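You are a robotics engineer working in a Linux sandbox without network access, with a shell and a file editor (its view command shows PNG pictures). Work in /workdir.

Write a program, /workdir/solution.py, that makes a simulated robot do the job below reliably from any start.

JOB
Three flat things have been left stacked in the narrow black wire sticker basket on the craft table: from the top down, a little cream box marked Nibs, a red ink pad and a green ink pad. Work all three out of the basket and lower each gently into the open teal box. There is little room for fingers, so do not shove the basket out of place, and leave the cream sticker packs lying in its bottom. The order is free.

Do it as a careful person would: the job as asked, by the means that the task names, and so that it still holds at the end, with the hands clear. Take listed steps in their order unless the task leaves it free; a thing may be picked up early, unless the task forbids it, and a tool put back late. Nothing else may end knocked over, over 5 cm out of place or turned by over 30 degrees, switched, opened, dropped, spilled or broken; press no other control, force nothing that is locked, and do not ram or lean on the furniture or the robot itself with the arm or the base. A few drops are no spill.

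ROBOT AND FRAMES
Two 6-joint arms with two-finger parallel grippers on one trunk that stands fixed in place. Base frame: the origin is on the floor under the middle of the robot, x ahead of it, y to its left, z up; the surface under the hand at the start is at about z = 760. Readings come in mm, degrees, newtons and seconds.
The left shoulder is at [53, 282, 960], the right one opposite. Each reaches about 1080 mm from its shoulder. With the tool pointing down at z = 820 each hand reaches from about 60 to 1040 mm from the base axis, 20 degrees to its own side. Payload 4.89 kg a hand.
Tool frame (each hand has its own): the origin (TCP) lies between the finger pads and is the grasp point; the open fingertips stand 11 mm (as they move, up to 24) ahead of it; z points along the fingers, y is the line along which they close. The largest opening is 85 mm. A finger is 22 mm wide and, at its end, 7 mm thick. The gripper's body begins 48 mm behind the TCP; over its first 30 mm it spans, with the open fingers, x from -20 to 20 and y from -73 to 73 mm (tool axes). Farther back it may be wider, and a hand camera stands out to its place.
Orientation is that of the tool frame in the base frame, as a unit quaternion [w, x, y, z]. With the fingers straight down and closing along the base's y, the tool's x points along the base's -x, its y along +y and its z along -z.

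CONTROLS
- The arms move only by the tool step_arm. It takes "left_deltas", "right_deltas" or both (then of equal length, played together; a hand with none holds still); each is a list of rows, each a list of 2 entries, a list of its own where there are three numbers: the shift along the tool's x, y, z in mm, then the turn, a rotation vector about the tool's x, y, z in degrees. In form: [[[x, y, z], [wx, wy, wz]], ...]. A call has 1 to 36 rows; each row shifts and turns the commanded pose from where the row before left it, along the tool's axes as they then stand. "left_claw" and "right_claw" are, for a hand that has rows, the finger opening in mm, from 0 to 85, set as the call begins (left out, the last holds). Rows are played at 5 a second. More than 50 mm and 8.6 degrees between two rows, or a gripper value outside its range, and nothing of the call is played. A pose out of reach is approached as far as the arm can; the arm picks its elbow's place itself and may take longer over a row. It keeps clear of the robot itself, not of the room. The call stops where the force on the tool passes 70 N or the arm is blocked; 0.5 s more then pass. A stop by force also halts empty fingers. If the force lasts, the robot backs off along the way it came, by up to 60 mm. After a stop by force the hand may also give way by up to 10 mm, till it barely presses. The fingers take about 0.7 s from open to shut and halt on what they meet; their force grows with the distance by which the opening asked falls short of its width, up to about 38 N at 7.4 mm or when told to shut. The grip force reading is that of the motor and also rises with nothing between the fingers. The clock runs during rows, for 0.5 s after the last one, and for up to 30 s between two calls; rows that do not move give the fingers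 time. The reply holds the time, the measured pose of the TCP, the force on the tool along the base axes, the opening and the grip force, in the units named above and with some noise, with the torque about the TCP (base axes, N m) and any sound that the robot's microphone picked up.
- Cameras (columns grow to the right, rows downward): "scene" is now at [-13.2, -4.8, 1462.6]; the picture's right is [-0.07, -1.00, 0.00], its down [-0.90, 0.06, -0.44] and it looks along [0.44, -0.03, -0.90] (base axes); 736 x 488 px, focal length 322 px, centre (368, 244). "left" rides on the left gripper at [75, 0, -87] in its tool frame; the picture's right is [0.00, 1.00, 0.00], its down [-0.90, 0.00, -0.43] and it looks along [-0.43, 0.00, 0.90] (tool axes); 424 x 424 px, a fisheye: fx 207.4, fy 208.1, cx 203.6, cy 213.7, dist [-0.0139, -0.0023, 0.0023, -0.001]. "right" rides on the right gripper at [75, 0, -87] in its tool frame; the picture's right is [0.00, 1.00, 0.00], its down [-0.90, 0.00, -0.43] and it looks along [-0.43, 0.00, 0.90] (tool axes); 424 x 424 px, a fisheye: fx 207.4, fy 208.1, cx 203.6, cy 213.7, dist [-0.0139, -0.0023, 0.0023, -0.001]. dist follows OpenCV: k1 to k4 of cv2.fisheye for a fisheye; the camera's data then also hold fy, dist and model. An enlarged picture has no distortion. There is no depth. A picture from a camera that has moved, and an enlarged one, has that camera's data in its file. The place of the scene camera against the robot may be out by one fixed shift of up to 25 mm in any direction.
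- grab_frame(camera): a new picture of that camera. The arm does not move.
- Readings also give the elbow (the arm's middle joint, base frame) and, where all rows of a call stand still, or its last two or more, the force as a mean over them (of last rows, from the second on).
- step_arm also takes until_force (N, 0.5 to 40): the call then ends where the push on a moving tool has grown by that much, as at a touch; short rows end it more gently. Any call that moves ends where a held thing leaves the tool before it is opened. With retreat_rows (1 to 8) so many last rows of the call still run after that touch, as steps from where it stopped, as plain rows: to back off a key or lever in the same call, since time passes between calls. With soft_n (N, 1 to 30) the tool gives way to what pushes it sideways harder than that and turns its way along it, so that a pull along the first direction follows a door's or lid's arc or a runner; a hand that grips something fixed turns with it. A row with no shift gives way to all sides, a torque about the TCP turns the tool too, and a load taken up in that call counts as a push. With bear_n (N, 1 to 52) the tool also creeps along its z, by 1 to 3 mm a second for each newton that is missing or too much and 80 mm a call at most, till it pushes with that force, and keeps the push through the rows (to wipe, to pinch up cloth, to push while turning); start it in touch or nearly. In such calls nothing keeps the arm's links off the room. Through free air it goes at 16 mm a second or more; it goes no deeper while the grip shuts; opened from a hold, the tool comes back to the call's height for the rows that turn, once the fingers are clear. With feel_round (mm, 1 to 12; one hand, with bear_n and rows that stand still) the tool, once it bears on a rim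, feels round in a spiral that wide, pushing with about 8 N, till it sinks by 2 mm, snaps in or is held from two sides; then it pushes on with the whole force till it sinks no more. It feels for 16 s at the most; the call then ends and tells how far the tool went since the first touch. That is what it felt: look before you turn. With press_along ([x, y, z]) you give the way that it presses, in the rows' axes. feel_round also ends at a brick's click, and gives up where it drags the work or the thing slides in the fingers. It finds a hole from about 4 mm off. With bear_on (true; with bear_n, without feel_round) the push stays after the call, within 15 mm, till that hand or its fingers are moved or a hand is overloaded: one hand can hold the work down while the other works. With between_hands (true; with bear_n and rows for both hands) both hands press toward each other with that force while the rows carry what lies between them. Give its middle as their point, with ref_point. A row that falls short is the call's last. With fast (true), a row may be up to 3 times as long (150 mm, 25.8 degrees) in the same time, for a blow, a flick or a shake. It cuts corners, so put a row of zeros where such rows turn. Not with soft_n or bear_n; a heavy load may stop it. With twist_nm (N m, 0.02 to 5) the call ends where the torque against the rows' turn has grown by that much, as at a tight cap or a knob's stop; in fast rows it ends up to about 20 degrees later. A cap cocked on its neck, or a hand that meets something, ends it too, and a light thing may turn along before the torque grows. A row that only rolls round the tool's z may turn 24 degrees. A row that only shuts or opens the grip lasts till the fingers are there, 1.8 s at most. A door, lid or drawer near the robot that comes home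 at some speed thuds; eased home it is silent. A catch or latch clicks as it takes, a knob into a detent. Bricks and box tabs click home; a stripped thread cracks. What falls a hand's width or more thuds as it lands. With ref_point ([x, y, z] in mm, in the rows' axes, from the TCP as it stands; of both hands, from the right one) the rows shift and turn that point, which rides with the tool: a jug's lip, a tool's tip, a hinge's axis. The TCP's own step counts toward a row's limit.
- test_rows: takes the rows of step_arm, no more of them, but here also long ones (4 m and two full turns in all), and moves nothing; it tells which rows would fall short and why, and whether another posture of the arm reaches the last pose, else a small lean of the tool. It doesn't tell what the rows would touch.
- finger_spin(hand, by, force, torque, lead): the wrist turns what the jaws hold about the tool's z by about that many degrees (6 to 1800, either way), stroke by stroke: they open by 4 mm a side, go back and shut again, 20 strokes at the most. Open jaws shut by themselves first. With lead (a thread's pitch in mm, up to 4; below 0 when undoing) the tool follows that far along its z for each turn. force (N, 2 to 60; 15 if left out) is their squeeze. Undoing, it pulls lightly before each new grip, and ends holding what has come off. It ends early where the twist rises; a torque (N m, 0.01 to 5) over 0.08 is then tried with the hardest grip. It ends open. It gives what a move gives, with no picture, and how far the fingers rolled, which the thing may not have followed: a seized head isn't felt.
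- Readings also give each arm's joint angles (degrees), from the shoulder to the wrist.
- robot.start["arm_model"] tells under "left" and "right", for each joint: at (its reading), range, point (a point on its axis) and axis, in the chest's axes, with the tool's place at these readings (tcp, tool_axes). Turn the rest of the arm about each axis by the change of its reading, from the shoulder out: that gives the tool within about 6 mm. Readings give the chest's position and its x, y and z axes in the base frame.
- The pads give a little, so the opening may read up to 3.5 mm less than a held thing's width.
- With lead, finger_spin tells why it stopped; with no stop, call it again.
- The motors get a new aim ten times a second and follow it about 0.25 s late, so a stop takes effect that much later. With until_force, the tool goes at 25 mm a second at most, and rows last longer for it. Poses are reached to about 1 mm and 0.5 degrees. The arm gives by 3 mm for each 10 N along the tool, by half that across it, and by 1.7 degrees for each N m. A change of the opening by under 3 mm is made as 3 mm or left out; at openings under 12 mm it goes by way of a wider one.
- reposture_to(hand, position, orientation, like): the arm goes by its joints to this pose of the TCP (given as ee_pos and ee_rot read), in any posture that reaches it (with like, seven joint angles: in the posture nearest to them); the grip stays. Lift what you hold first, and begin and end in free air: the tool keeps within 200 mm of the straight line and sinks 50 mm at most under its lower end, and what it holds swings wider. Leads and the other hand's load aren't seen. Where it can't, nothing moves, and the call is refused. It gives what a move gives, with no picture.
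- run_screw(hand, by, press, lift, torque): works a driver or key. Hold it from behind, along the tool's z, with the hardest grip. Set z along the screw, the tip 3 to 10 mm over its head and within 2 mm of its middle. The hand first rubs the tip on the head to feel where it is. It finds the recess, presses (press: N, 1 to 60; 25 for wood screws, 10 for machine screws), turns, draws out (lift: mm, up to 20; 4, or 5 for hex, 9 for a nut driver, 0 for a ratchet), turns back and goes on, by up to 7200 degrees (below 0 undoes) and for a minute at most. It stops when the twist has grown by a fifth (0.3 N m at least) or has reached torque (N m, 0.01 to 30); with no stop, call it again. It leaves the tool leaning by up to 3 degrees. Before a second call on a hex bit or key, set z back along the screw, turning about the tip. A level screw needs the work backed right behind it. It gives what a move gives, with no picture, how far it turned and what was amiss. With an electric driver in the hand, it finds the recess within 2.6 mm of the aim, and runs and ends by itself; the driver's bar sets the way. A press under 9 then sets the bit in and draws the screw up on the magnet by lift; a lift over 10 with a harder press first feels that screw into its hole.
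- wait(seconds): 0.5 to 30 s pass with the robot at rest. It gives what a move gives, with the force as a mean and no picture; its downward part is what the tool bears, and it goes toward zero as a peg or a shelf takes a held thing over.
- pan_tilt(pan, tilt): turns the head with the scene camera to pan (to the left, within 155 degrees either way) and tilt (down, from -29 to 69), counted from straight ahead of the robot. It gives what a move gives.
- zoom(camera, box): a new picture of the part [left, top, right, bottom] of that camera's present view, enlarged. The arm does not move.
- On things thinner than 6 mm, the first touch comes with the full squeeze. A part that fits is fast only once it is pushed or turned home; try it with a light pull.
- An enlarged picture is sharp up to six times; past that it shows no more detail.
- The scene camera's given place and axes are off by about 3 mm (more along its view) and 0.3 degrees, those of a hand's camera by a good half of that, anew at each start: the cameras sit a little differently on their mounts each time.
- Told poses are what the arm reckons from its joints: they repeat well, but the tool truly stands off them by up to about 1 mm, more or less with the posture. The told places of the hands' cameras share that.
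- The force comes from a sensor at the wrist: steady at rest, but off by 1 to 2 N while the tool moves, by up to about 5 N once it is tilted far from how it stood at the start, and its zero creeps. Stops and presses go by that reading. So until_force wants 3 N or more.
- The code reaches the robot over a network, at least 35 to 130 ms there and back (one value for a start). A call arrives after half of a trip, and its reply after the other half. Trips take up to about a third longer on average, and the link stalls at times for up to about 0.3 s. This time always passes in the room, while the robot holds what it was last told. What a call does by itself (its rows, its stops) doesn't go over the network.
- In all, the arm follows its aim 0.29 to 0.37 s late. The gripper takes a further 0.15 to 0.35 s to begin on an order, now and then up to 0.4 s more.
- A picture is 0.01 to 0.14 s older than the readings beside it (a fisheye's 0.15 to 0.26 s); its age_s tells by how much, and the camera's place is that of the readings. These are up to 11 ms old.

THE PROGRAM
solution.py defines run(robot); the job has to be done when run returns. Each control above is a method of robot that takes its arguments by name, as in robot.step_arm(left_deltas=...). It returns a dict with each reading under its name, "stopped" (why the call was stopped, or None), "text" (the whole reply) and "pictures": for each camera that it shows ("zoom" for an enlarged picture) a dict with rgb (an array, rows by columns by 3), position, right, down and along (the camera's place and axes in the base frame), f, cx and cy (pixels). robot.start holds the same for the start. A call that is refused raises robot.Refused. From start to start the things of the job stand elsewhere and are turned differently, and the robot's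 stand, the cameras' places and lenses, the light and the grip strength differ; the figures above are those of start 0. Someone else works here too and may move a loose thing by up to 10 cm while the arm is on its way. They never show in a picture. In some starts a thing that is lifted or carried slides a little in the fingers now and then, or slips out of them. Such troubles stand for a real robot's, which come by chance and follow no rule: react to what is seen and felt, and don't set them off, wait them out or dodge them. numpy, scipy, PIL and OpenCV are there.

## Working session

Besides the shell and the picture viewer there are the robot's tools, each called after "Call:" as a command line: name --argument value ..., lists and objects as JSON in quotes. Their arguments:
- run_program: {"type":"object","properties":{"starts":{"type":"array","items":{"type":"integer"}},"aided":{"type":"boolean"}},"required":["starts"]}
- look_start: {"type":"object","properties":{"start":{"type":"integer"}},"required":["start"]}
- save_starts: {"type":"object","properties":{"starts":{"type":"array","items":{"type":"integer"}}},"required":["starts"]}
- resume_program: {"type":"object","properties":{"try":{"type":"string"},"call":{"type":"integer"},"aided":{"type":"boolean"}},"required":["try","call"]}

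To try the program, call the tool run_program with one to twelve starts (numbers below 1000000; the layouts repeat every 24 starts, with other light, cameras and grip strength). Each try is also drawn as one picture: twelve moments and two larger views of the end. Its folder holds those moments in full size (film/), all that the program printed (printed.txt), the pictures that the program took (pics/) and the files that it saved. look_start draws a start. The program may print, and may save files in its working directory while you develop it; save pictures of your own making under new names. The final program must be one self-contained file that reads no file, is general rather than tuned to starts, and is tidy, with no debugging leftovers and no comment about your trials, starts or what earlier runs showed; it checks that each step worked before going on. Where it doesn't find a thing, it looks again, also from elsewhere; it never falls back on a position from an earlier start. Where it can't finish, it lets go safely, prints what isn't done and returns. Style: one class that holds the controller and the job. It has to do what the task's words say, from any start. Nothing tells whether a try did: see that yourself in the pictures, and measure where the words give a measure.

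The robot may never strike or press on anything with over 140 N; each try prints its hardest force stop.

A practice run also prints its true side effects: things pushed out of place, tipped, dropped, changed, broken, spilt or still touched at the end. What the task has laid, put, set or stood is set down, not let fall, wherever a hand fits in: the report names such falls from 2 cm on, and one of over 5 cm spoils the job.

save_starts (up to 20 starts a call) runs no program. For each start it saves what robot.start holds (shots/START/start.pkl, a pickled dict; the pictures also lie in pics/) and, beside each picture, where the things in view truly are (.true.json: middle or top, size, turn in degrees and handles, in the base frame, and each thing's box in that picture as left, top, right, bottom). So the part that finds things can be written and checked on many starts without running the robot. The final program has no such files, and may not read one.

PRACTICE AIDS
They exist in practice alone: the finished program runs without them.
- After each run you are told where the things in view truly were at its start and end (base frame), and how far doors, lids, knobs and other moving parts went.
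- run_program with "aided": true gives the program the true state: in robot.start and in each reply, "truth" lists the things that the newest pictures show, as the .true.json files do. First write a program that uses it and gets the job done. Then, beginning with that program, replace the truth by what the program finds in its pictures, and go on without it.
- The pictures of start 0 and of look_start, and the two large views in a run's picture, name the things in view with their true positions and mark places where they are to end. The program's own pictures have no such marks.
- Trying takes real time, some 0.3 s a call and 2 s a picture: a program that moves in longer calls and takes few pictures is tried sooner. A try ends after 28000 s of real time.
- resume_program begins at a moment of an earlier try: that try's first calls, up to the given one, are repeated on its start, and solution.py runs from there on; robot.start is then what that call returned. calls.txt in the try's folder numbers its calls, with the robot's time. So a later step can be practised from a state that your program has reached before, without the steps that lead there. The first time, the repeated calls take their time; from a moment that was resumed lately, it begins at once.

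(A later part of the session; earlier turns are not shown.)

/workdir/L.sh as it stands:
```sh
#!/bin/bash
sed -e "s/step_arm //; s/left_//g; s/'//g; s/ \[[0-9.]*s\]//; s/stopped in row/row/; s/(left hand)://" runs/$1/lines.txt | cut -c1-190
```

Call:
run_program --starts '[233,224,236]' --aided true

```text
start 233: the program ran to its end; ended at 161 s after 114 calls; force stops 0; side effects: none; picture: runs/059_start233/film.png
truly, at the start (base frame, mm): tin of nibs middle [320.0, 130.0, 830.0], turned 90.0 degrees; open gift box middle [432.0, -190.0, 800.0], turned -118.0 degrees; red ink pad middle [320.0, 130.0, 814.0], turned -180.0 degrees; green ink pad middle [320.0, 130.0, 799.0], turned -180.0 degrees; sage notebook middle [570.0, 129.0, 864.0], turned 128.0 degrees; sage notebook middle [560.0, 121.0, 864.0], turned 128.0 degrees; sage notebook middle [550.0, 114.0, 864.0], turned 128.0 degrees; corner rounder lever middle [354.0, -404.0, 1082.0], turned to -0.0 degrees (shut 0.0, open 82.0); corner rounder ram middle [372.0, -450.0, 987.0], slid to -0.0 (shut 0.0, open 70.0); wire easel middle [561.0, 122.0, 825.0], turned 128.0 degrees; thick notebook middle [605.0, -35.0, 877.0], turned 100.0 degrees; box of push pins middle [460.0, 160.0, 787.0], turned 95.0 degrees; corner rounder die middle [372.0, -450.0, 872.0], slid to -0.0 (shut 0.0, open 34.0); memo pad middle [700.0, -390.0, 764.0], turned 86.0 degrees; wire basket middle [325.0, 125.0, 795.0], turned 90.0 degrees; sticker pack middle [325.0, 125.0, 785.0], turned 90.0 degrees
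truly, at the end (base frame, mm): tin of nibs middle [432.0, -189.0, 772.0], turned 19.0 degrees; open gift box middle [432.0, -190.0, 800.0], turned -118.0 degrees; red ink pad middle [433.0, -189.0, 787.0], turned 109.0 degrees; green ink pad middle [432.0, -190.0, 802.0], turned 109.0 degrees; thick notebook middle [605.0, -35.0, 877.0], turned 100.0 degrees; corner rounder lever middle [354.0, -404.0, 1082.0], turned to -0.0 degrees (shut 0.0, open 82.0); sage notebook middle [550.0, 114.0, 864.0], turned 128.0 degrees; corner rounder ram middle [372.0, -450.0, 987.0], slid to -0.0 (shut 0.0, open 70.0); sage notebook middle [560.0, 121.0, 864.0], turned 128.0 degrees; sage notebook middle [570.0, 129.0, 864.0], turned 128.0 degrees; corner rounder die middle [372.0, -450.0, 872.0], slid to -0.0 (shut 0.0, open 34.0); wire basket middle [325.0, 126.0, 795.0], turned 90.0 degrees; sticker pack middle [326.0, 128.0, 785.0], turned 90.0 degrees; wire easel middle [561.0, 122.0, 825.0], turned 128.0 degrees; box of push pins middle [460.0, 160.0, 787.0], turned 95.0 degrees; corner rounder middle [369.0, -450.0, 869.0], turned 90.0 degrees
truly, parts that move: corner rounder lever turns from 0 (shut) to 82 (open) degrees: -0 at the start, -0 to -0 on the way, -0 at the end; corner rounder ram slides from 0 (shut) to 70 (open) mm: -0 at the start, -0 to -0 on the way, -0 at the end; corner rounder die slides from 0 (shut) to 34 (open) mm: -0 at the start, -0 to -0 on the way, -0 at the end; eyelet setter lever turns from 0 (shut) to 82 (open) degrees: -0 at the start, -0 to -0 on the way, -0 at the end
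green ink pad: it slipped from the fingers; looking again
All three things lie in the teal box.
t 161.4 | t | r | g LEFT@[319. 132. 876.] | g

start 224: the program ran to its end; ended at 187 s after 126 calls; force stops 0; side effects: none; picture: runs/059_start224/film.png
truly, at the start (base frame, mm): tin of nibs middle [320.0, 130.0, 830.0], turned 90.0 degrees; open gift box middle [437.0, -229.0, 800.0], turned -119.0 degrees; red ink pad middle [320.0, 130.0, 814.0], turned -180.0 degrees; green ink pad middle [320.0, 130.0, 799.0], turned -180.0 degrees; corner rounder lever middle [354.0, -404.0, 1082.0], turned to -0.0 degrees (shut 0.0, open 82.0); sage notebook middle [570.0, 129.0, 864.0], turned 128.0 degrees; sage notebook middle [560.0, 121.0, 864.0], turned 128.0 degrees; sage notebook middle [550.0, 114.0, 864.0], turned 128.0 degrees; corner rounder ram middle [372.0, -450.0, 987.0], slid to -0.0 (shut 0.0, open 70.0); box of push pins middle [460.0, 160.0, 787.0], turned 95.0 degrees; wire easel middle [561.0, 122.0, 825.0], turned 128.0 degrees; thick notebook middle [605.0, -35.0, 877.0], turned 100.0 degrees; wire basket middle [325.0, 125.0, 795.0], turned 90.0 degrees; sticker pack middle [325.0, 125.0, 785.0], turned 90.0 degrees; corner rounder die middle [372.0, -450.0, 872.0], slid to -0.0 (shut 0.0, open 34.0); sticker pack middle [325.0, 125.0, 771.0], turned 88.0 degrees
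truly, at the end (base frame, mm): tin of nibs middle [429.0, -241.0, 772.0], turned 21.0 degrees; open gift box middle [433.0, -238.0, 800.0], turned -114.0 degrees; red ink pad middle [431.0, -238.0, 787.0], turned 111.0 degrees; green ink pad middle [435.0, -238.0, 802.0], turned 109.0 degrees; corner rounder lever middle [354.0, -404.0, 1082.0], turned to -0.0 degrees (shut 0.0, open 82.0); corner rounder ram middle [372.0, -450.0, 987.0], slid to 0.0 (shut 0.0, open 70.0); corner rounder die middle [372.0, -451.0, 872.0], slid to -0.0 (shut 0.0, open 34.0); thick notebook middle [605.0, -35.0, 877.0], turned 100.0 degrees; corner rounder middle [369.0, -450.0, 869.0], turned 90.0 degrees; memo pad middle [700.0, -390.0, 764.0], turned 86.0 degrees; wooden gift tag middle [570.0, -530.0, 762.0], turned 90.0 degrees; eyelet setter lever middle [344.0, -634.0, 1068.0], turned to -0.0 degrees (shut 0.0, open 82.0); sage notebook middle [550.0, 114.0, 864.0], turned 128.0 degrees; sage notebook middle [560.0, 121.0, 864.0], turned 128.0 degrees; sage notebook middle [570.0, 129.0, 864.0], turned 128.0 degrees; memo pad middle [710.0, -500.0, 764.0], turned 89.0 degrees
truly, parts that move: corner rounder lever turns from 0 (shut) to 82 (open) degrees: -0 at the start, -0 to -0 on the way, -0 at the end; corner rounder ram slides from 0 (shut) to 70 (open) mm: -0 at the start, -0 to -0 on the way, 0 at the end; corner rounder die slides from 0 (shut) to 34 (open) mm: -0 at the start, -0 to -0 on the way, -0 at the end; eyelet setter lever turns from 0 (shut) to 82 (open) degrees: -0 at the start, -0 to -0 on the way, -0 at the end; eyelet setter die slides from 0 (shut) to 34 (open) mm: -0 at the start, -0 to -0 on the way, -0 at the end; eyelet setter ram slides from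 0 (shut) to 70 (open) mm: -0 at the start, -0 to -0 on the way, -0 at the end
green ink pad: it slipped from the fingers; looking again
All three things lie in the teal box.
t 187.2 | t | r | g RAM boxT[437, -229, 800] y-119 t0 | g

start 236: the program ran to its end; ended at 220 s after 136 calls; force stops 0; side effects: none; picture: runs/059_start236/film.png
truly, at the start (base frame, mm): tin of nibs middle [417.0, 106.0, 830.0], turned 135.0 degrees; open gift box middle [709.0, -93.0, 800.0], turned -158.0 degrees; red ink pad middle [417.0, 106.0, 814.0], turned -135.0 degrees; green ink pad middle [417.0, 106.0, 799.0], turned -135.0 degrees; corner rounder lever middle [819.0, -247.0, 1082.0], turned to -0.0 degrees (shut 0.0, open 82.0); sage notebook middle [595.0, 282.0, 864.0], turned 173.0 degrees; sage notebook middle [593.0, 270.0, 864.0], turned 173.0 degrees; sage notebook middle [592.0, 257.0, 864.0], turned 173.0 degrees; corner rounder ram middle [864.0, -267.0, 987.0], slid to -0.0 (shut 0.0, open 70.0); thick notebook middle [735.0, 191.0, 877.0], turned 145.0 degrees; wire easel middle [593.0, 270.0, 825.0], turned 173.0 degrees; box of push pins middle [495.0, 226.0, 787.0], turned 140.0 degrees; corner rounder die middle [865.0, -267.0, 872.0], slid to -0.0 (shut 0.0, open 34.0); corner rounder middle [862.0, -269.0, 869.0], turned 135.0 degrees; eyelet setter lever middle [975.0, -417.0, 1068.0], turned to -0.0 degrees (shut 0.0, open 82.0); wire basket middle [424.0, 106.0, 795.0], turned 135.0 degrees
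truly, at the end (base frame, mm): tin of nibs middle [707.0, -97.0, 772.0], turned 68.0 degrees; open gift box middle [707.0, -94.0, 800.0], turned -144.0 degrees; red ink pad middle [707.0, -98.0, 787.0], turned 158.0 degrees; green ink pad middle [707.0, -96.0, 802.0], turned 148.0 degrees; corner rounder lever middle [819.0, -247.0, 1082.0], turned to -0.0 degrees (shut 0.0, open 82.0); corner rounder ram middle [864.0, -267.0, 987.0], slid to 0.0 (shut 0.0, open 70.0); corner rounder die middle [865.0, -267.0, 872.0], slid to -0.0 (shut 0.0, open 34.0); thick notebook middle [735.0, 191.0, 877.0], turned 145.0 degrees; corner rounder middle [862.0, -269.0, 869.0], turned 135.0 degrees; eyelet setter lever middle [975.0, -417.0, 1068.0], turned to -0.0 degrees (shut 0.0, open 82.0); sage notebook middle [592.0, 257.0, 864.0], turned 173.0 degrees; sage notebook middle [593.0, 270.0, 864.0], turned 173.0 degrees; sage notebook middle [595.0, 282.0, 864.0], turned 173.0 degrees; memo pad middle [1054.0, 7.0, 764.0], turned 131.0 degrees; wire basket middle [424.0, 106.0, 795.0], turned 135.0 degrees; wooden gift tag middle [1061.0, -184.0, 762.0], turned 135.0 degrees
truly, parts that move: corner rounder lever turns from 0 (shut) to 82 (open) degrees: -0 at the start, -0 to -0 on the way, -0 at the end; corner rounder ram slides from 0 (shut) to 70 (open) mm: -0 at the start, -0 to -0 on the way, 0 at the end; corner rounder die slides from 0 (shut) to 34 (open) mm: -0 at the start, -0 to -0 on the way, -0 at the end; eyelet setter lever turns from 0 (shut) to 82 (open) degrees: -0 at the start, -0 to -0 on the way, -0 at the end; eyelet setter die slides from 0 (shut) to 34 (open) mm: -0 at the start, -0 to -0 on the way, -0 at the end; eyelet setter ram slides from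 0 (shut) to 70 (open) mm: -0 at the start, -0 to -0 on the way, -0 at the end
green ink pad: it slipped from the fingers; looking again
All three things lie in the teal box.
t 220.0 | t | r | g RAM boxT[709, -94, 800] y-158 t0 | g
```

```bash
cd /workdir; ls; wc -l job.py; ./L.sh 059_start236 | grep -n -i "slide\|knock" | head -20
```

```text
B.sh
F.sh
G.sh
L.sh
aided1.py
aided2.py
aided_drop.py
cam.py
dev.py
dev_v6.py
dump.py
e1.py
e2.py
e3.py
e4.py
e5.py
ed.py
final_v6.py
fv.py
ja.py
ja.res
jb.py
jb.res
job.py
job.res
job_v1.py
job_v2.py
job_v3.py
job_v3.res
job_v4.py
job_v5.py
job_v6.py
m.png
mklabel.py
mont.py
pics
rel.py
rel2.py
runs
shots
solution.py
start0
t1.py
t10.py
t11.py
t12.py
t13.py
t14.py
t15.py
t16.py
t17.py
t18.py
t2.py
t3.py
t4.py
t5.py
t6.py
t7.py
t8.py
t9.py
v1.py
v2.py
v233.png
v3.py
v4.py
vis.py
987 job.py
166:   slide_box [-0.58558422  0.81061157  0.        ] = None 
176:   slide_box [-0.81015597 -0.58621439 -0.        ] = None 
```

```bash
cd /workdir; sed -n 1,330p job.py
```

```text
"""Work the Nibs box and two ink pads out of the wire basket and lower them into the teal box.

Lengths are in mm and angles in degrees, in the base frame. One hand does the job. A hand's "frame" has its z
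from the fingertips to the wrist, its y along the travel of the jaws and the hand camera on its -x side.
"""
from collections import namedtuple
from contextlib import suppress
from itertools import product
from operator import itemgetter

import cv2
import numpy as np
from scipy.ndimage import binary_fill_holes
from scipy.optimize import minimize
from scipy.spatial.transform import Rotation

Block = namedtuple("Block", "centre axes size")
Grip = namedtuple("Grip", "spot frame width opening depth", defaults=(0,))

NIBS, RED, GREEN, BOX, BASKET = "Nibs box", "red ink pad", "green ink pad", "teal box", "wire basket"
PRINT = "print on the Nibs box"
THINGS = (NIBS, RED, GREEN)
SIZE = {NIBS: (50, 70, 16), PRINT: (50, 70, 16), RED: (100, 72, 15), GREEN: (100, 72, 15),
        BOX: (170, 170, 80), BASKET: (193, 133, 68)}
PAD_ROUNDING = (1, 1, 1.5)  # how far a pad's visible outline lies inside its bounding block
WALL = {BOX: (1.5, 0), BASKET: (0, 10)}  # inset of the wall's middle at the rim, and taper to the foot
BASKET_CELLS = (8, 5)  # meshes along a long and a short side
ON_ANY_SIDE = ((0, 0, 0), (0, 90, 0), (90, 0, 0))
BOX_FLOOR, STICKER_PILE = 4, 34
TABLE = 760
HUE = {RED: (358, 14, 0.28), GREEN: (138, 24, 0.14), BOX: (186, 19, 0.22)}  # hue, spread, least saturation
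ENOUGH = {PRINT: 0.73, NIBS: 0.45, RED: 0.4, GREEN: 0.4, BOX: 0.4, BASKET: 0.05}  # least score of a true match
HALF_HIDDEN = 0.6  # the share of it that is asked where the hand or its load is in the way

# The print on the Nibs box, in cells of 2 mm.
LABEL = (
    " ...    .  ## .#+              ",
    " +##   +#. ++ .#+              ",
    " +##+  +#.    .#+ ..     ..    ",
    " +###  +#. ## .##+##+  .####.  ",
    " +#.#+ +#. ## .##. +#. #+  ++  ",
    " +# +#.+#. ## .##  .#+ ##+.    ",
    " +#  #++#. ##  #+  .#+ .####+  ",
    " +#  .###. ##  ##  .#+    .##  ",
    " +#   ###. ##  ##. +#. #+  +#  ",
    " .+   .##. ##  ##+##+  +####.  ",
    "                  ..     ..    ",
    "                               ",
    "                               ",
    "                         . .   ",
    "   .+#..                 +.+   ",
    "     +  + + +++.+. +.+++ +.+   ",
    "     +  + +.+  +.+ +++.# +.+   ",
    "     +  + +.+  + ++.+... +.+   ",
    "     +  +.+.+  + ++ .+.+ +.+   ",
    "     .   .            .        ",
    "                               ",
    "                               ",
)

# The fingertips' reach ahead of the TCP by opening; a finger's thickness and half its breadth by height above its tip.
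TIP_REACH = ((0, 20.5, 40.5, 50.5, 60.5, 72.4, 76.4, 80.5, 85.3), (24.1, 24.4, 22.7, 21, 18.8, 15.7, 14.3, 12.8, 11))
THICKNESS = ((3, 33, 40, 48), (8, 13, 20, 31))
BREADTH = ((28, 40, 95, 115), (11, 20, 20, 38))
WIDE_OPEN, FEELER = 85, 20

# The left arm (the right one is its mirror image): its first axis from the chest, the usable length of upper arm and
# forearm, and how far the wrist lies ahead of the forearm's end, inside the arm's plane and behind the TCP.
SHOULDER, ARM_LENGTH = (60, 420, 0), 810
WRIST_AHEAD, WRIST_INSIDE, WRIST_BEHIND = 100, 134, 242
SIDE = {"left": 1, "right": -1}
MOST_ROLL, MOST_LEAN = 172, 40
REACH_PER_DEGREE = 4  # what leaning the hand outward gains
ON_EDGE = 68  # the tilt from which a thing stays standing when it is let go
DRAWING_LEAN = {BOX: 30, BASKET: 12}
LOOK_HEIGHT, TRAVEL_HEIGHT, PARKING_HEIGHT = TABLE + 170, TABLE + 340, TABLE + 490
UP = np.array([0.0, 0.0, 1.0])
TO_TOOL = np.array([-1, 1, -1])
SCORE, HOPELESS = itemgetter(0), -20


class Unpacker:
    """Finds the things in the cameras' pictures and moves them one by one, top first."""

    def __init__(self, robot):
        self.robot = robot
        self.state = robot.start
        self.chest = np.array(robot.start["chest position"], float)
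        self.hand = "right"
        self.aim = None
        self.bench = np.eye(3)
        self.camera_shift = np.zeros(3)
        self.table = TABLE
        self.seen = {}
        self.packed = []
        self.bumps = []
        self.knocked = np.zeros(3)
        self.grip = None

    # ---------------------------------------------------------------- geometry

    @staticmethod
    def spin(vector):
        return Rotation.from_rotvec(vector, degrees=True).as_matrix()

    def turn(self, yaw):
        return self.spin(yaw * UP)

    @staticmethod
    def heading(direction):
        return np.degrees(np.arctan2(direction[1], direction[0]))

    @staticmethod
    def slant(axes):
        """The smallest turn, as a rotation vector, that would bring the third axis plumb."""
        axis = np.cross(axes[:, 2] * np.copysign(1, axes[2, 2]), UP)
        return axis / (np.linalg.norm(axis) + 1e-9) * np.degrees(np.arccos(min(abs(axes[2, 2]), 1)))

    def tilt(self, axes):
        return np.linalg.norm(self.slant(axes))

    @staticmethod
    def top(block):
        return block.centre[2] + np.abs(block.axes[2]) @ block.size / 2

    def bottom(self, block):
        return 2 * block.centre[2] - self.top(block)

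    @staticmethod
    def at(spot, height):
        return np.array([spot[0], spot[1], height], float)

    @staticmethod
    def beyond(block, points):
        """How far points lie outside a block, along each of its axes."""
        return np.abs((points - block.centre) @ block.axes) - block.size / 2

    @staticmethod
    def fill(block):
        """Points all through a block."""
        return (np.indices((11, 11, 2)).reshape(3, -1).T / (10, 10, 1) - 0.5) * block.size @ block.axes.T + block.centre

    @staticmethod
    def tip_reach(opening):
        return np.interp(opening, *TIP_REACH)

    def inside(self, name, holder):
        return bool(np.all(self.beyond(self.seen[holder], self.seen[name].centre) < 0))

    def set_table(self, height):
        self.table = height
        for name in WALL:
            self.seen[name] = self.standing(self.seen[name])

    def standing(self, block):
        return block._replace(centre=self.at(block.centre, self.table + block.size[2] / 2))

    def skyline(self, without=None):
        return max(self.top(block) for name, block in self.seen.items() if name != without)

    def confine(self, spot, near, far, ends):
        """The nearest spot on the stretch of table that holds the basket and the box, widened by these margins."""
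        centres = [self.seen[name].centre @ self.bench for name in WALL]
        low, high = np.min(centres, axis=0) - (near, ends, np.inf), np.max(centres, axis=0) + (far, ends, np.inf)
        return self.bench @ np.clip(spot @ self.bench, low, high)

    @staticmethod
    def in_line(spot, frame, height):
        """Where a hand that points at a spot is at this height."""
        return spot + frame[:, 2] * (height - spot[2]) / frame[2, 2]

    # ------------------------------------------------------------------- reach

    def shoulder(self, hand):
        return self.chest + np.multiply(SHOULDER, (1, SIDE[hand], 1))

    def arm_normal(self, hand, wrist):
        """The leftward normal of the upright plane in which an arm lies when its wrist is at a point."""
        x, y, _ = wrist - self.shoulder(hand)
        bearing = np.arctan2(y, x) + SIDE[hand] * np.arcsin(min(WRIST_INSIDE / np.hypot(x, y), 1))
        return np.array([-np.sin(bearing), np.cos(bearing), 0])

    def posture(self, position, frame):
        """The distance from shoulder to forearm's end and the wrist's roll, with the working hand at this pose."""
        wrist = position + WRIST_BEHIND * frame[:, 2]
        normal = self.arm_normal(self.hand, wrist)
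        ahead = np.cross(normal, frame[:, 2])
        end = wrist + SIDE[self.hand] * WRIST_INSIDE * normal - WRIST_AHEAD * ahead / np.linalg.norm(ahead)
        return np.linalg.norm(end - self.shoulder(self.hand)), -self.heading(ahead @ frame)

    def reaches(self, spot, frame, height=LOOK_HEIGHT):
        """Whether the hand can have this frame at a height over a spot, and so also anywhere below."""
        length, roll = self.posture(self.at(spot, height), frame)
        return length < ARM_LENGTH and abs(roll) < MOST_ROLL

    def leanings(self, spot, frame):
        """A frame with its fingers leant ever farther away from the shoulder, which lengthens the arm's reach."""
        axis = self.turn(self.heading(spot - self.shoulder(self.hand)))[:, 1]
        return (self.spin(-lean * axis) @ frame for lean in range(0, MOST_LEAN + 1, 5))

    def extended(self, spot, frame, height=LOOK_HEIGHT):
        """The frame, leant outward as little as lets the hand be at a height over a spot, or None."""
        return next((leant for leant in self.leanings(spot, frame) if self.reaches(spot, leant, height)), None)

    # ------------------------------------------------------------------ motion

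    def pose(self):
        """Position and frame of the hand: those last commanded, unless it was halted on its way there."""
        return self.aim or self.reading()

    def reading(self):
        w, x, y, z = self.sensed("ee_rot")
        return np.array(self.sensed("ee_pos"), float), Rotation.from_quat([x, y, z, w]).as_matrix() * TO_TOOL

    def sensed(self, name):
        return self.state[f"{self.hand}_{name}"]

    def rows(self, start, frame, goal, goal_frame, step):
        """Rows from one pose to another. A wide turn goes by way of straight ahead, so as not to wind up the wrist."""
        turn = self.posture(goal, goal_frame)[1] - self.posture(start, frame)[1]
        if abs(turn) > 130:
            halfway = (start + goal) / 2, self.turn(turn / 2) @ frame
            return self.rows(start, frame, *halfway, step) + self.rows(*halfway, goal, goal_frame, step)
        spin = Rotation.from_matrix(frame.T @ goal_frame).as_rotvec(degrees=True)
        distance = np.linalg.norm(goal - start)
        rolling = distance + np.linalg.norm(spin[:2]) < 1e-3
        count = int(max(distance / step, np.linalg.norm(spin) / (20 if rolling else 8))) + 1
        shifts = [(goal - start) @ frame @ self.spin(spin * row / count) for row in range(count)]
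        return [np.round(np.array([shift, spin]) * TO_TOOL / count, 3).tolist() for shift in shifts]

    def play(self, stops, claw=None, **options):
        """Take the hand through (position, frame, mm a row) stops. Returns why it was halted, or None."""
        pose, rows = self.pose(), []
        for position, frame, step in stops:
            rows += self.rows(*pose, position, frame, step)
            pose = position, frame
        if claw is not None:
            options[self.hand + "_claw"] = float(claw)
        self.aim = None
        for first in range(0, len(rows), 36):
            self.state = self.robot.step_arm(**{self.hand + "_deltas": rows[first:first + 36]}, **options)
            if self.state["stopped"]:
                return self.state["stopped"]
        position, frame = self.reading()
        if np.linalg.norm(position - pose[0]) < 4 and np.abs(frame - pose[1]).max() < 0.05:
            self.aim = pose
        return None

    def move(self, goal, frame=None, claw=None):
        """Move through free air, and make sure that the hand got there."""
        frame = self.pose()[1] if frame is None else frame
        for _ in range(2):
            halted = self.play([(goal, frame, 40)], claw=claw)
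            if halted:
                raise RuntimeError(halted)
            if self.aim:
                return
        raise RuntimeError("the hand does not get to where it should go")

    def rise(self, height):
        position, frame = self.pose()
        if position[2] < height - 3:
            self.move(self.at(position, height), self.extended(position, frame, height))

    def hover(self, spot, height, frame):
        """Hold the open hand over a spot or, where that is too far, short of the spot and pointing at it."""
        self.rise(min(height, LOOK_HEIGHT))
        for leant in self.leanings(spot, frame):
            position = self.in_line(self.at(spot, self.table), leant, height)
            if self.reaches(position, leant, height):
                return self.move(position, leant, WIDE_OPEN)
        raise RuntimeError("the place is out of reach")

    def change_hands(self, hand):
        """Take the hand that was in use up and aside, out of the other arm's way and the head's view."""
        self.rise(PARKING_HEIGHT)
        self.move(self.at((650, 450 * SIDE[self.hand]), PARKING_HEIGHT), np.eye(3))
        self.hand, self.aim = hand, None

    def creep(self, goal, force, step=5):
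        """Go slowly toward a point. Returns whether the hand met something on the way."""
        return bool(self.play([(goal, self.pose()[1], step)], until_force=force))

    def set_opening(self, opening):
        still = [[[0, 0, 0], [0, 0, 0]]] * 3
        self.state = self.robot.step_arm(**{self.hand + "_deltas": still, self.hand + "_claw": float(opening)})

    def holding(self):
        """Whether the thing is between the fingers; a slack grip is given time to close on it or on nothing."""
        if self.sensed("grip_force") < 10:
            self.state = self.robot.wait(seconds=1)
        return abs(self.sensed("opening") - self.grip.width) < 4

    # ------------------------------------------------------------------ vision

    def picture(self):
        pic = dict(self.robot.grab_frame(camera=self.hand)["pictures"][self.hand])
        pic["position"] = pic["position"] + self.reading()[1] @ self.camera_shift
        return pic

    @staticmethod
    def sample(pic, image, points):
        """The image's values where the picture shows these points."""
        rays = points - pic["position"]
        x, y, z = rays @ pic["right"], rays @ pic["down"], rays @ pic["along"]
        if pic.get("model") == "fisheye":
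            radius = np.hypot(x, y) + 1e-9
            angle = np.arctan2(radius, z)
            scale = angle * np.polyval([*pic["dist"][::-1], 1], angle * angle) / radius
        else:
            scale = 1 / np.maximum(z, 1e-3)
        cols, rows = pic["cx"] + pic["f"] * x * scale, pic["cy"] + pic.get("fy", pic["f"]) * y * scale
        return cv2.remap(image, *(np.atleast_2d(c).astype(np.float32) for c in (cols, rows)), cv2.INTER_LINEAR)

    @staticmethod
    def likeness(rgb, name):
        """Per pixel, how much it has the thing's colour or, for print and wire, is a thin dark line."""
        high, low = rgb.max(2), rgb.min(2)
        if name in (PRINT, BASKET):
            ground = cv2.morphologyEx(high, cv2.MORPH_CLOSE, np.ones((15, 15), np.uint8))
            return (ground - high) / (ground + 20)
        white = rgb[(high > np.percentile(high, 75)) & (high < 252) & (low > 0.8 * high)]
        white = np.median(white, axis=0) if len(white) > 100 else np.full(3, 200, np.float32)
        rgb = cv2.GaussianBlur(rgb, (0, 0), 0.6) * white.mean() / white
        hue, saturation, value = cv2.split(cv2.cvtColor(rgb, cv2.COLOR_RGB2HSV))
        if name == NIBS:
            yellow = ((rgb[..., 0] + rgb[..., 1]) / 2 - rgb[..., 2]) / (value + 1)
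            cream = np.clip((yellow - 0.008) / 0.02, 0, 1) * (saturation < 0.11) * (value > 0.35 * white.mean())
            teal = Unpacker.likeness(rgb, BOX) & (saturation > 0.3)
            return np.maximum(cream, binary_fill_holes(teal) & (saturation < 0.25) & (value > 0.25 * white.mean()))
```

```bash
cd /workdir; sed -n 330,660p job.py
```

```text
            return np.maximum(cream, binary_fill_holes(teal) & (saturation < 0.25) & (value > 0.25 * white.mean()))
        middle, spread, least = HUE[name]
        return (np.abs((hue - middle + 180) % 360 - 180) < spread) & (saturation > least) & (saturation * value > 9)

    def evidence(self, pic, name, blur):
        """A picture's likeness to a thing, smoothed over so many pixels."""
        if name not in pic:
            pic[name] = self.likeness(pic["rgb"].astype(np.float32), name).astype(np.float32)
        if (name, blur) not in pic:
            pic[name, blur] = cv2.GaussianBlur(pic[name], (0, 0), blur)
        return pic[name, blur]

    @staticmethod
    def pixel_size(pic, point):
        return np.linalg.norm(pic["position"] - point) / pic["f"]

    @staticmethod
    def corners(name, level):
        """The corners of the basket's or the box's wall in its own frame, from rim (level 0) to foot (level 1)."""
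        half, (inset, taper) = np.array(SIZE[name]) / 2, WALL[name]
        plan = np.array([(1, 1), (-1, 1), (-1, -1), (1, -1), (1, 1)]) * (half[:2] - inset - taper * level)
        return np.c_[plan, np.full(5, half[2] * (1 - 2 * level))]

    def lines(self, name, block, eye):
        """The ends of the basket's wires, or of the edges round a solid's coloured faces, in its own frame.

        Of the Nibs box standing on edge, only the face that is lit from above looks cream.
        """
        if name == BASKET:
            rings = np.array([self.corners(name, level) for level in (0, 1, 0.5)])
            return np.array([ring[side:side + 2] for ring in rings for side in range(4)]
                            + [upright for side, cells in enumerate(BASKET_CELLS * 2)
                               for upright in np.linspace(rings[:2, side], rings[:2, side + 1], cells, endpoint=False)])
        half, edges = block.size / 2 - (PAD_ROUNDING if name in (RED, GREEN) else 0), []
        facing = block.axes[2] / 0.4 if name == NIBS and self.tilt(block.axes) > ON_EDGE else eye / half
        for (k, i, j), a, b in product(((0, 1, 2), (1, 0, 2), (2, 0, 1)), (-1, 1), (-1, 1)):
            if (a * facing[i] > 1) != (b * facing[j] > 1):
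                edges.append(np.zeros((2, 3)))
                edges[-1][:, [k, i, j]] = (-1, a, b), (1, a, b)
        return np.array(edges) * half

    def probe(self, name, block, eye, gap):
        """Points in the block's own frame, weighted by whether evidence is to be expected there or not."""
        if name == PRINT:
            ink = np.array([[" .+#".index(c) for c in row] for row in LABEL], np.float32)
            ink = cv2.GaussianBlur(ink, (0, 0), gap / 4)
            cells = 2.0 * np.indices(ink.shape).reshape(2, -1).T - np.array(ink.shape) + 1
            return np.c_[cells, np.full(len(cells), block.size[2] / 2)], ink.ravel() - ink.mean()
        eye = block.axes.T @ (eye - block.centre)
        starts, ends = self.lines(name, block, eye).transpose(1, 0, 2)
        normals = np.cross(ends - starts, starts - eye)
        lengths = np.linalg.norm(normals, axis=1)
        sides = np.sign(np.sum(normals * (starts - (starts + ends).mean(0) / 2), axis=1))
        outward = normals * (gap * sides / lengths)[:, None]
        points = starts + np.linspace(0.06, 0.94, 40)[:, None, None] * (ends - starts)
        offsets, signs = ((0, -2, 2), (1, -0.5, -0.5)) if name == BASKET else ((-1, 1), (1, -1))
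        weights = np.outer(signs, np.tile(lengths, 40)) / lengths.sum() / 40
        return np.array([points + offset * outward for offset in offsets]).reshape(-1, 3), weights.ravel()

    def scorer(self, pics, name, block, pixels):
        """A function that tells how well the pictures agree with a pose close to the block's."""
        views = [(pic, self.evidence(pic, name, pixels / 2),
                  *self.probe(name, block, pic["position"], pixels * self.pixel_size(pic, block.centre)))
                 for pic in pics]

        def score(pose):
            total = 0
            for pic, image, points, weights in views:
                found = self.sample(pic, image, points @ pose.axes.T + pose.centre)[0]
                norm = np.linalg.norm(found - found.mean()) * np.linalg.norm(weights) + 1e-6 if name == PRINT else 1
                total += found @ weights / norm
            return total / len(views)
        return score

    def fit(self, pics, name, block, free="xyzw", scales=None):
        """Fit a pose to pictures, coarse to fine; x, y, z are shifts and u, v, w turns. Returns score and pose."""
        def moved(start, values):
            change = np.zeros(6)
            change[["xyzuvw".index(c) for c in free]] = values
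            return Block(start.centre + change[:3], self.spin(change[3:]) @ start.axes, start.size)

        for pixels in scales or ((2.5, 1.5) if name in (PRINT, BASKET) else (5, 3, 1.5)):
            score = self.scorer(pics, name, block, pixels)
            simplex = np.vstack([np.zeros(len(free)), pixels * np.eye(len(free))])
            best = minimize(lambda values: -score(moved(block, values)), simplex[0], method="Nelder-Mead",
                            options={"initial_simplex": simplex, "xatol": 0.1 * pixels, "fatol": 1e-3})
            block = moved(block, best.x)
        return score(block), block

    def level_guesses(self, pic, name, around, reach, tops, tipped=(0, 0, 0)):
        """The likeliest level poses of a thing near a spot, with its top at one of the given heights."""
        model = Block(np.zeros(3), self.spin(tipped), np.array(SIZE[name], float))
        cell, gap, yaws = {PRINT: (2, 4, range(0, 360, 10)), BOX: (4, 8, range(0, 90, 6)),
                           BASKET: (2.5, 2.5, range(0, 180, 3))}.get(name, (2.5, 5, range(0, 180, 9)))
        margin = int((np.hypot(*model.size[:2]) / 2 + 2 * gap) / cell) + 2
        span = int(reach / cell) + margin
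        grid = (np.moveaxis(np.indices((2 * span + 1,) * 2), 0, -1) - span) * cell + np.asarray(around)[:2]
        points, weights = self.probe(name, model, 1e6 * UP, gap)
        points = points @ model.axes.T
        uppermost = points[:, 2] > points[:, 2].max() - 1
        points, weights = points[uppermost], weights[uppermost]
        blur = gap / (4 if name == PRINT else 2) / self.pixel_size(pic, self.at(around, np.mean(tops)))
        image = self.evidence(pic, name, blur)
        plans = [self.sample(pic, image, np.dstack([grid, np.full(grid.shape[:2], top)])) for top in tops]
        peaks = []
        for yaw in yaws:
            stencil, area = np.zeros((2, 2 * margin + 1, 2 * margin + 1), np.float32)
            cells = tuple(np.rint((points @ self.turn(yaw).T)[:, :2] / cell).astype(int).T + margin)
            np.add.at(stencil, cells, weights)
            np.add.at(area, cells, 1 / len(weights))
            for top, plan in zip(tops, plans):
                scores = cv2.matchTemplate(plan, stencil, cv2.TM_CCORR)
                if name == PRINT:
                    mean, square = (cv2.matchTemplate(p, area, cv2.TM_CCORR) for p in (plan, plan * plan))
                    scores /= np.sqrt(np.abs(square - mean * mean) + 1e-3)
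                for _ in range(8 if name == BASKET else 3):
                    _, score, _, (col, row) = cv2.minMaxLoc(scores)
                    cv2.circle(scores, (col, row), 5, -1, -1)
                    peaks.append((score, self.at(grid[row + margin, col + margin], top - self.top(model)), yaw))
        chosen = []
        for _, centre, yaw in sorted(peaks, key=SCORE, reverse=True):
            if len(chosen) < 30 and all(np.linalg.norm((centre - other.centre)[:2]) > 10 for other in chosen):
                chosen.append(Block(centre, self.turn(yaw) @ model.axes, model.size))
        return self.shortlist([pic], name, chosen, 2.5 if name in (PRINT, BASKET) else 5)

    def shortlist(self, pics, name, blocks, pixels):
        return sorted(blocks, key=lambda block: -self.scorer(pics, name, block, pixels)(block))[:5]

    def tumbled_guesses(self, pics, name, around, reach):
        """The likeliest poses at any slant, tried where the pictures agree on a patch of the thing's colour."""
        steps = np.arange(-reach, reach, 6.0)
        grid = np.stack(np.meshgrid(steps + around[0], steps + around[1], np.arange(5, 110, 6) + self.table), -1)
        grid = grid.reshape(len(steps), -1, 3)
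        votes = sum(np.sqrt(self.sample(pic, self.evidence(pic, name, 12), grid)) for pic in pics)
        attitudes = [self.turn(towards) @ self.spin((0, tilt, 0)) @ self.turn(yaw) for tilt, towards, yaw
                     in product((20, 45, 70, 90), range(0, 360, 20), (0, 45, 90, 135))]
        guesses = []
        for _ in range(3):
            seed = grid[np.unravel_index(votes.argmax(), votes.shape)]
            votes[np.linalg.norm((grid - seed)[..., :2], axis=2) < 30] = 0
            blocks = [Block(seed, axes, np.array(SIZE[name], float)) for axes in attitudes]
            guesses += self.shortlist(pics, name, blocks, 8)
        return guesses

    def plausible(self, cue, block):
        """Whether a thing could have come to lie there: not sunk, nor afloat, nor far off, nor among the stickers."""
        near = np.allclose(self.confine(block.centre, 130, 130, 130), block.centre)
        among_stickers = (cue == NIBS and block.centre[2] < self.table + STICKER_PILE
                          and self.beyond(self.seen[BASKET], block.centre).max() < 0)
        return near and not among_stickers and -14 < self.bottom(block) - self.table < SIZE[BOX][2] + 10

    def find_thing(self, pics, name, around, reach):
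        """The pose of one of the three things as several pictures show it and the cue that told it, or Nones."""
        tops = self.table + np.arange(15, 100, 14)
        for cue in (PRINT, NIBS) if name == NIBS else (name,):
            guesses = [self.fit(pics[:1], cue, guess)[1] for tipped in (ON_ANY_SIDE if cue == NIBS else ON_ANY_SIDE[:1])
                       for guess in self.level_guesses(pics[0], cue, around, reach, tops, tipped)]
            level = max((self.fit(pics, cue, guess) for guess in guesses), key=SCORE)
            fits = [level, self.fit(pics, cue, level[1], "xyzuvw")]
            if cue != PRINT and fits[1][0] < 0.7:
                rough = [self.fit(pics, cue, guess, "xyzuvw", (8, 5))
                         for guess in self.tumbled_guesses(pics, cue, around, reach)]
                fits += [self.fit(pics, cue, block, "xyzuvw") for _, block in sorted(rough, key=SCORE)[-4:]]
            score, block = max((fit for fit in fits if self.plausible(cue, fit[1])), key=SCORE, default=(0, None))
            if score > ENOUGH[cue]:
                if self.tilt(block.axes) < 6:
                    block = block._replace(axes=self.spin(self.slant(block.axes)) @ block.axes)
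                    block = self.fit(pics, cue, block, scales=(1.5,))[1]
                return block, cue
        return None, None

    def find_holder(self, pic, name, around, reach, free="xyw"):
        """The pose of the basket or the box as one picture shows it, or None."""
        tops = self.table + SIZE[name][2] + np.array((-6, 0, 6) if "z" in free else (0,))
        fits = [self.fit([pic], name, guess, free) for guess in self.level_guesses(pic, name, around, reach, tops)]
        if name == BASKET and name not in self.seen:
            fits = [fit for fit in fits if self.shows_pads(pic, fit[1])]
        score, block = max(fits, key=SCORE, default=(0, None))
        return block if score > ENOUGH[name] * (HALF_HIDDEN if self.grip else 1) else None

    def shows_pads(self, pic, basket):
        points = self.fill(Block(basket.centre + 15 * UP, basket.axes, np.array([100, 60, 0])))
        return sum(self.sample(pic, self.evidence(pic, name, 0.5), points).mean() for name in (RED, GREEN)) > 0.1

    # ----------------------------------------------------------------- looking

    def look(self, spot, height=LOOK_HEIGHT, frame=None):
        self.hover(spot, height, self.bench if frame is None else frame)
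        return self.picture()

    def views(self, spot, height):
        """Pictures of a spot from three sides; the hand stays about the basket and the box, where the air is free."""
        return [self.look(self.confine(spot + self.bench @ offset, 120, 50, 60), height)
                for offset in ((50, 0, 0), (0, -60, 0), (0, 60, 0))]

    def overviews(self):
        """Pictures of the table: by the head, then by the hand from high up, then by the turned head."""
        self.rise(TRAVEL_HEIGHT)
        yield dict(self.robot.grab_frame(camera="scene")["pictures"]["scene"])
        for x, y in ((450, 250), (450, 0), (650, 150)):
            yield self.look(self.at((x, y * SIDE[self.hand]), 0), TRAVEL_HEIGHT + 100)
        for pan, tilt in ((25, 55), (-25, 55), (0, 40)):
            self.state = self.robot.pan_tilt(pan=pan, tilt=tilt)
            yield dict(self.robot.grab_frame(camera="scene")["pictures"]["scene"])

    def survey(self, *names):
        """Find the basket or the box from afar and confirm each from above."""
        missing = list(names)
        for overview in self.overviews():
            for name in tuple(missing):
                block = self.find_holder(overview, name, (600, 0), 550)
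                if block is not None:
                    block = self.find_holder(self.look(block.centre, TRAVEL_HEIGHT), name, block.centre, 150)
                if block is not None:
                    self.note_holder(name, block)
                    missing.remove(name)
            if not missing:
                return
        raise RuntimeError(f"the {missing[0]} is not to be seen")

    def take_position(self):
        """Work with the arm that reaches the box over the basket, where nothing tall stands.

        The bench frame has its x along the basket, away from that arm.
        """
        basket, box = self.seen[BASKET], self.seen[BOX]
        miss = {hand: abs((basket.centre - self.shoulder(hand)) @ self.arm_normal(hand, box.centre)) for hand in SIDE}
        hand = min(miss, key=miss.get)
        away = np.sign(basket.axes[:, 0] @ (basket.centre - self.shoulder(hand) / 2))
        self.bench = self.turn(self.heading(away * basket.axes[:, 0]))
        if hand != self.hand:
            self.change_hands(hand)
            self.hover(basket.centre, TRAVEL_HEIGHT, np.eye(3))

    def calibrate(self):
        """Measure the hand camera's sideways mounting error: it changes sign when the hand is turned round."""
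        for _ in range(3):
            centre = self.seen[BASKET].centre
            pics = [self.look(centre + (0, 40 * side, 0), frame=self.turn(90 * side)) for side in (1, -1)]
            first, second = (self.find_holder(pic, BASKET, centre, 120, "xyzw") for pic in pics)
            if first and second and np.linalg.norm(first.centre - second.centre) < 16:
                middle = (first.centre + second.centre) / 2
                self.camera_shift += self.reading()[1].T @ self.at(middle - second.centre, 0)
                self.seen[BASKET] = second._replace(centre=middle)
                self.set_table(self.bottom(self.seen[BASKET]))
                return
            self.survey(BASKET)

    def note_holder(self, name, block):
        """Take down where the basket or the box stands; what is packed has moved with the box."""
        for thing in self.packed if name == BOX else ():
            shift = self.at(block.centre - self.seen[BOX].centre, 0)
            self.seen[thing] = self.seen[thing]._replace(centre=self.seen[thing].centre + shift)
        self.seen[name] = self.standing(block)

    def update(self, pic, name):
        """Bring the pose of the basket or the box up to date. Returns whether the picture shows it."""
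        block = self.find_holder(pic, name, self.seen[name].centre, 130)
        if block is not None:
            self.note_holder(name, block)
        return block is not None

    def box_shift(self):
        """Look at the box from above. Returns how far it has moved since it was last seen."""
        before = self.seen[BOX].centre
        if not self.update(self.look(before), BOX):
            self.survey(BOX)
        return self.seen[BOX].centre - before

    def locate(self, name, spot):
        """Look for a thing at a spot, then all about the basket and the box. Returns the cue that showed it."""
        self.seen.pop(name, None)
        basket, box = self.seen[BASKET].centre, self.seen[BOX].centre
        for place, height in ((spot, LOOK_HEIGHT), ((basket + box) / 2, LOOK_HEIGHT + 40), (basket, LOOK_HEIGHT + 40),
                              (box, LOOK_HEIGHT + 40), ((basket + box) / 2, TRAVEL_HEIGHT)):
            pics = self.views(place, height)
            block, cue = self.find_thing(pics, name, place, 0.8 * (height - TABLE))
            if block is not None and (height > LOOK_HEIGHT or np.linalg.norm((block.centre - place)[:2]) > 30):
                pics = self.views(block.centre, LOOK_HEIGHT)
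                block, cue = self.find_thing(pics, name, block.centre, 60)
            if block is not None:
                for holder in WALL:
                    if np.linalg.norm(self.seen[holder].centre - block.centre) < 200:
                        self.update(pics[0], holder)
                self.seen[name] = block
                return cue
        return None

    # ---------------------------------------------------------------- planning

    def walls(self):
        """Points on the walls of the basket and the box."""
        points = []
        for name, level in product(WALL, np.linspace(0, 1, 6)):
            corners = self.corners(name, level) @ self.seen[name].axes.T + self.seen[name].centre
            points.append(np.linspace(corners[:-1], corners[1:], 40).reshape(-1, 3))
        return np.vstack(points)

    def others(self, name):
        """Points in the other things, as they were last seen."""
        return np.vstack([np.zeros((0, 3))] + [self.fill(self.seen[other]) for other in THINGS
                                               if other != name and other in self.seen])

    def clearance(self, points, grip):
        """The least room between points and a hand that has come in along its own axis."""
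        x, y, height = ((points - grip.spot) @ grip.frame).T
        rise = height + self.tip_reach(grip.opening)
        knuckles = np.interp(rise, (48, 88), (0, max(35 - grip.opening / 2, 0)))
        span = grip.opening / 2 + np.interp(rise, *THICKNESS) + knuckles
        fingers = np.maximum.reduce([np.abs(x) - np.interp(rise, *BREADTH), np.abs(y) - span, -rise])
        camera = np.maximum.reduce([np.abs(x + 60) - 45, np.abs(y) - 30, 69 - height])
        return np.minimum(fingers, camera).min(initial=np.inf) - 1.5

    def grips(self, name):
        """Ways to take a thing between two opposite faces, each with a cost for how awkward and insecure it is.

        Where only a leaning hand reaches the box, the thing is to be taken at that angle, or toward its near end.
        """
        block, box = self.seen[name], self.seen[BOX].centre
        ground = self.bottom(block) - (0 if name == GREEN or not self.inside(name, BASKET) else 1.2)
        face = block.axes[:, 2] * np.copysign(1, block.axes[2, 2])
        reaching = self.extended(box, np.eye(3))
        needed = MOST_LEAN if reaching is None else self.tilt(reaching)
        pitches = {*range(-30, 31, 15), min(round(needed), 30)}
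        for across, side, pitch in product(np.flatnonzero(block.size < WIDE_OPEN - 8), (-1, 1), pitches):
            width, jaws = block.size[across], side * block.axes[:, across]
            if abs(jaws[2]) > np.sin(np.radians(MOST_LEAN)):
                continue
            ahead = np.cross(jaws, UP) / np.linalg.norm(jaws[:2])
            frame = np.c_[ahead, jaws, np.cross(ahead, jaws)] @ self.spin((0, pitch, 0))
            yaw, lean = self.heading(ahead @ self.bench), self.tilt(frame)
```

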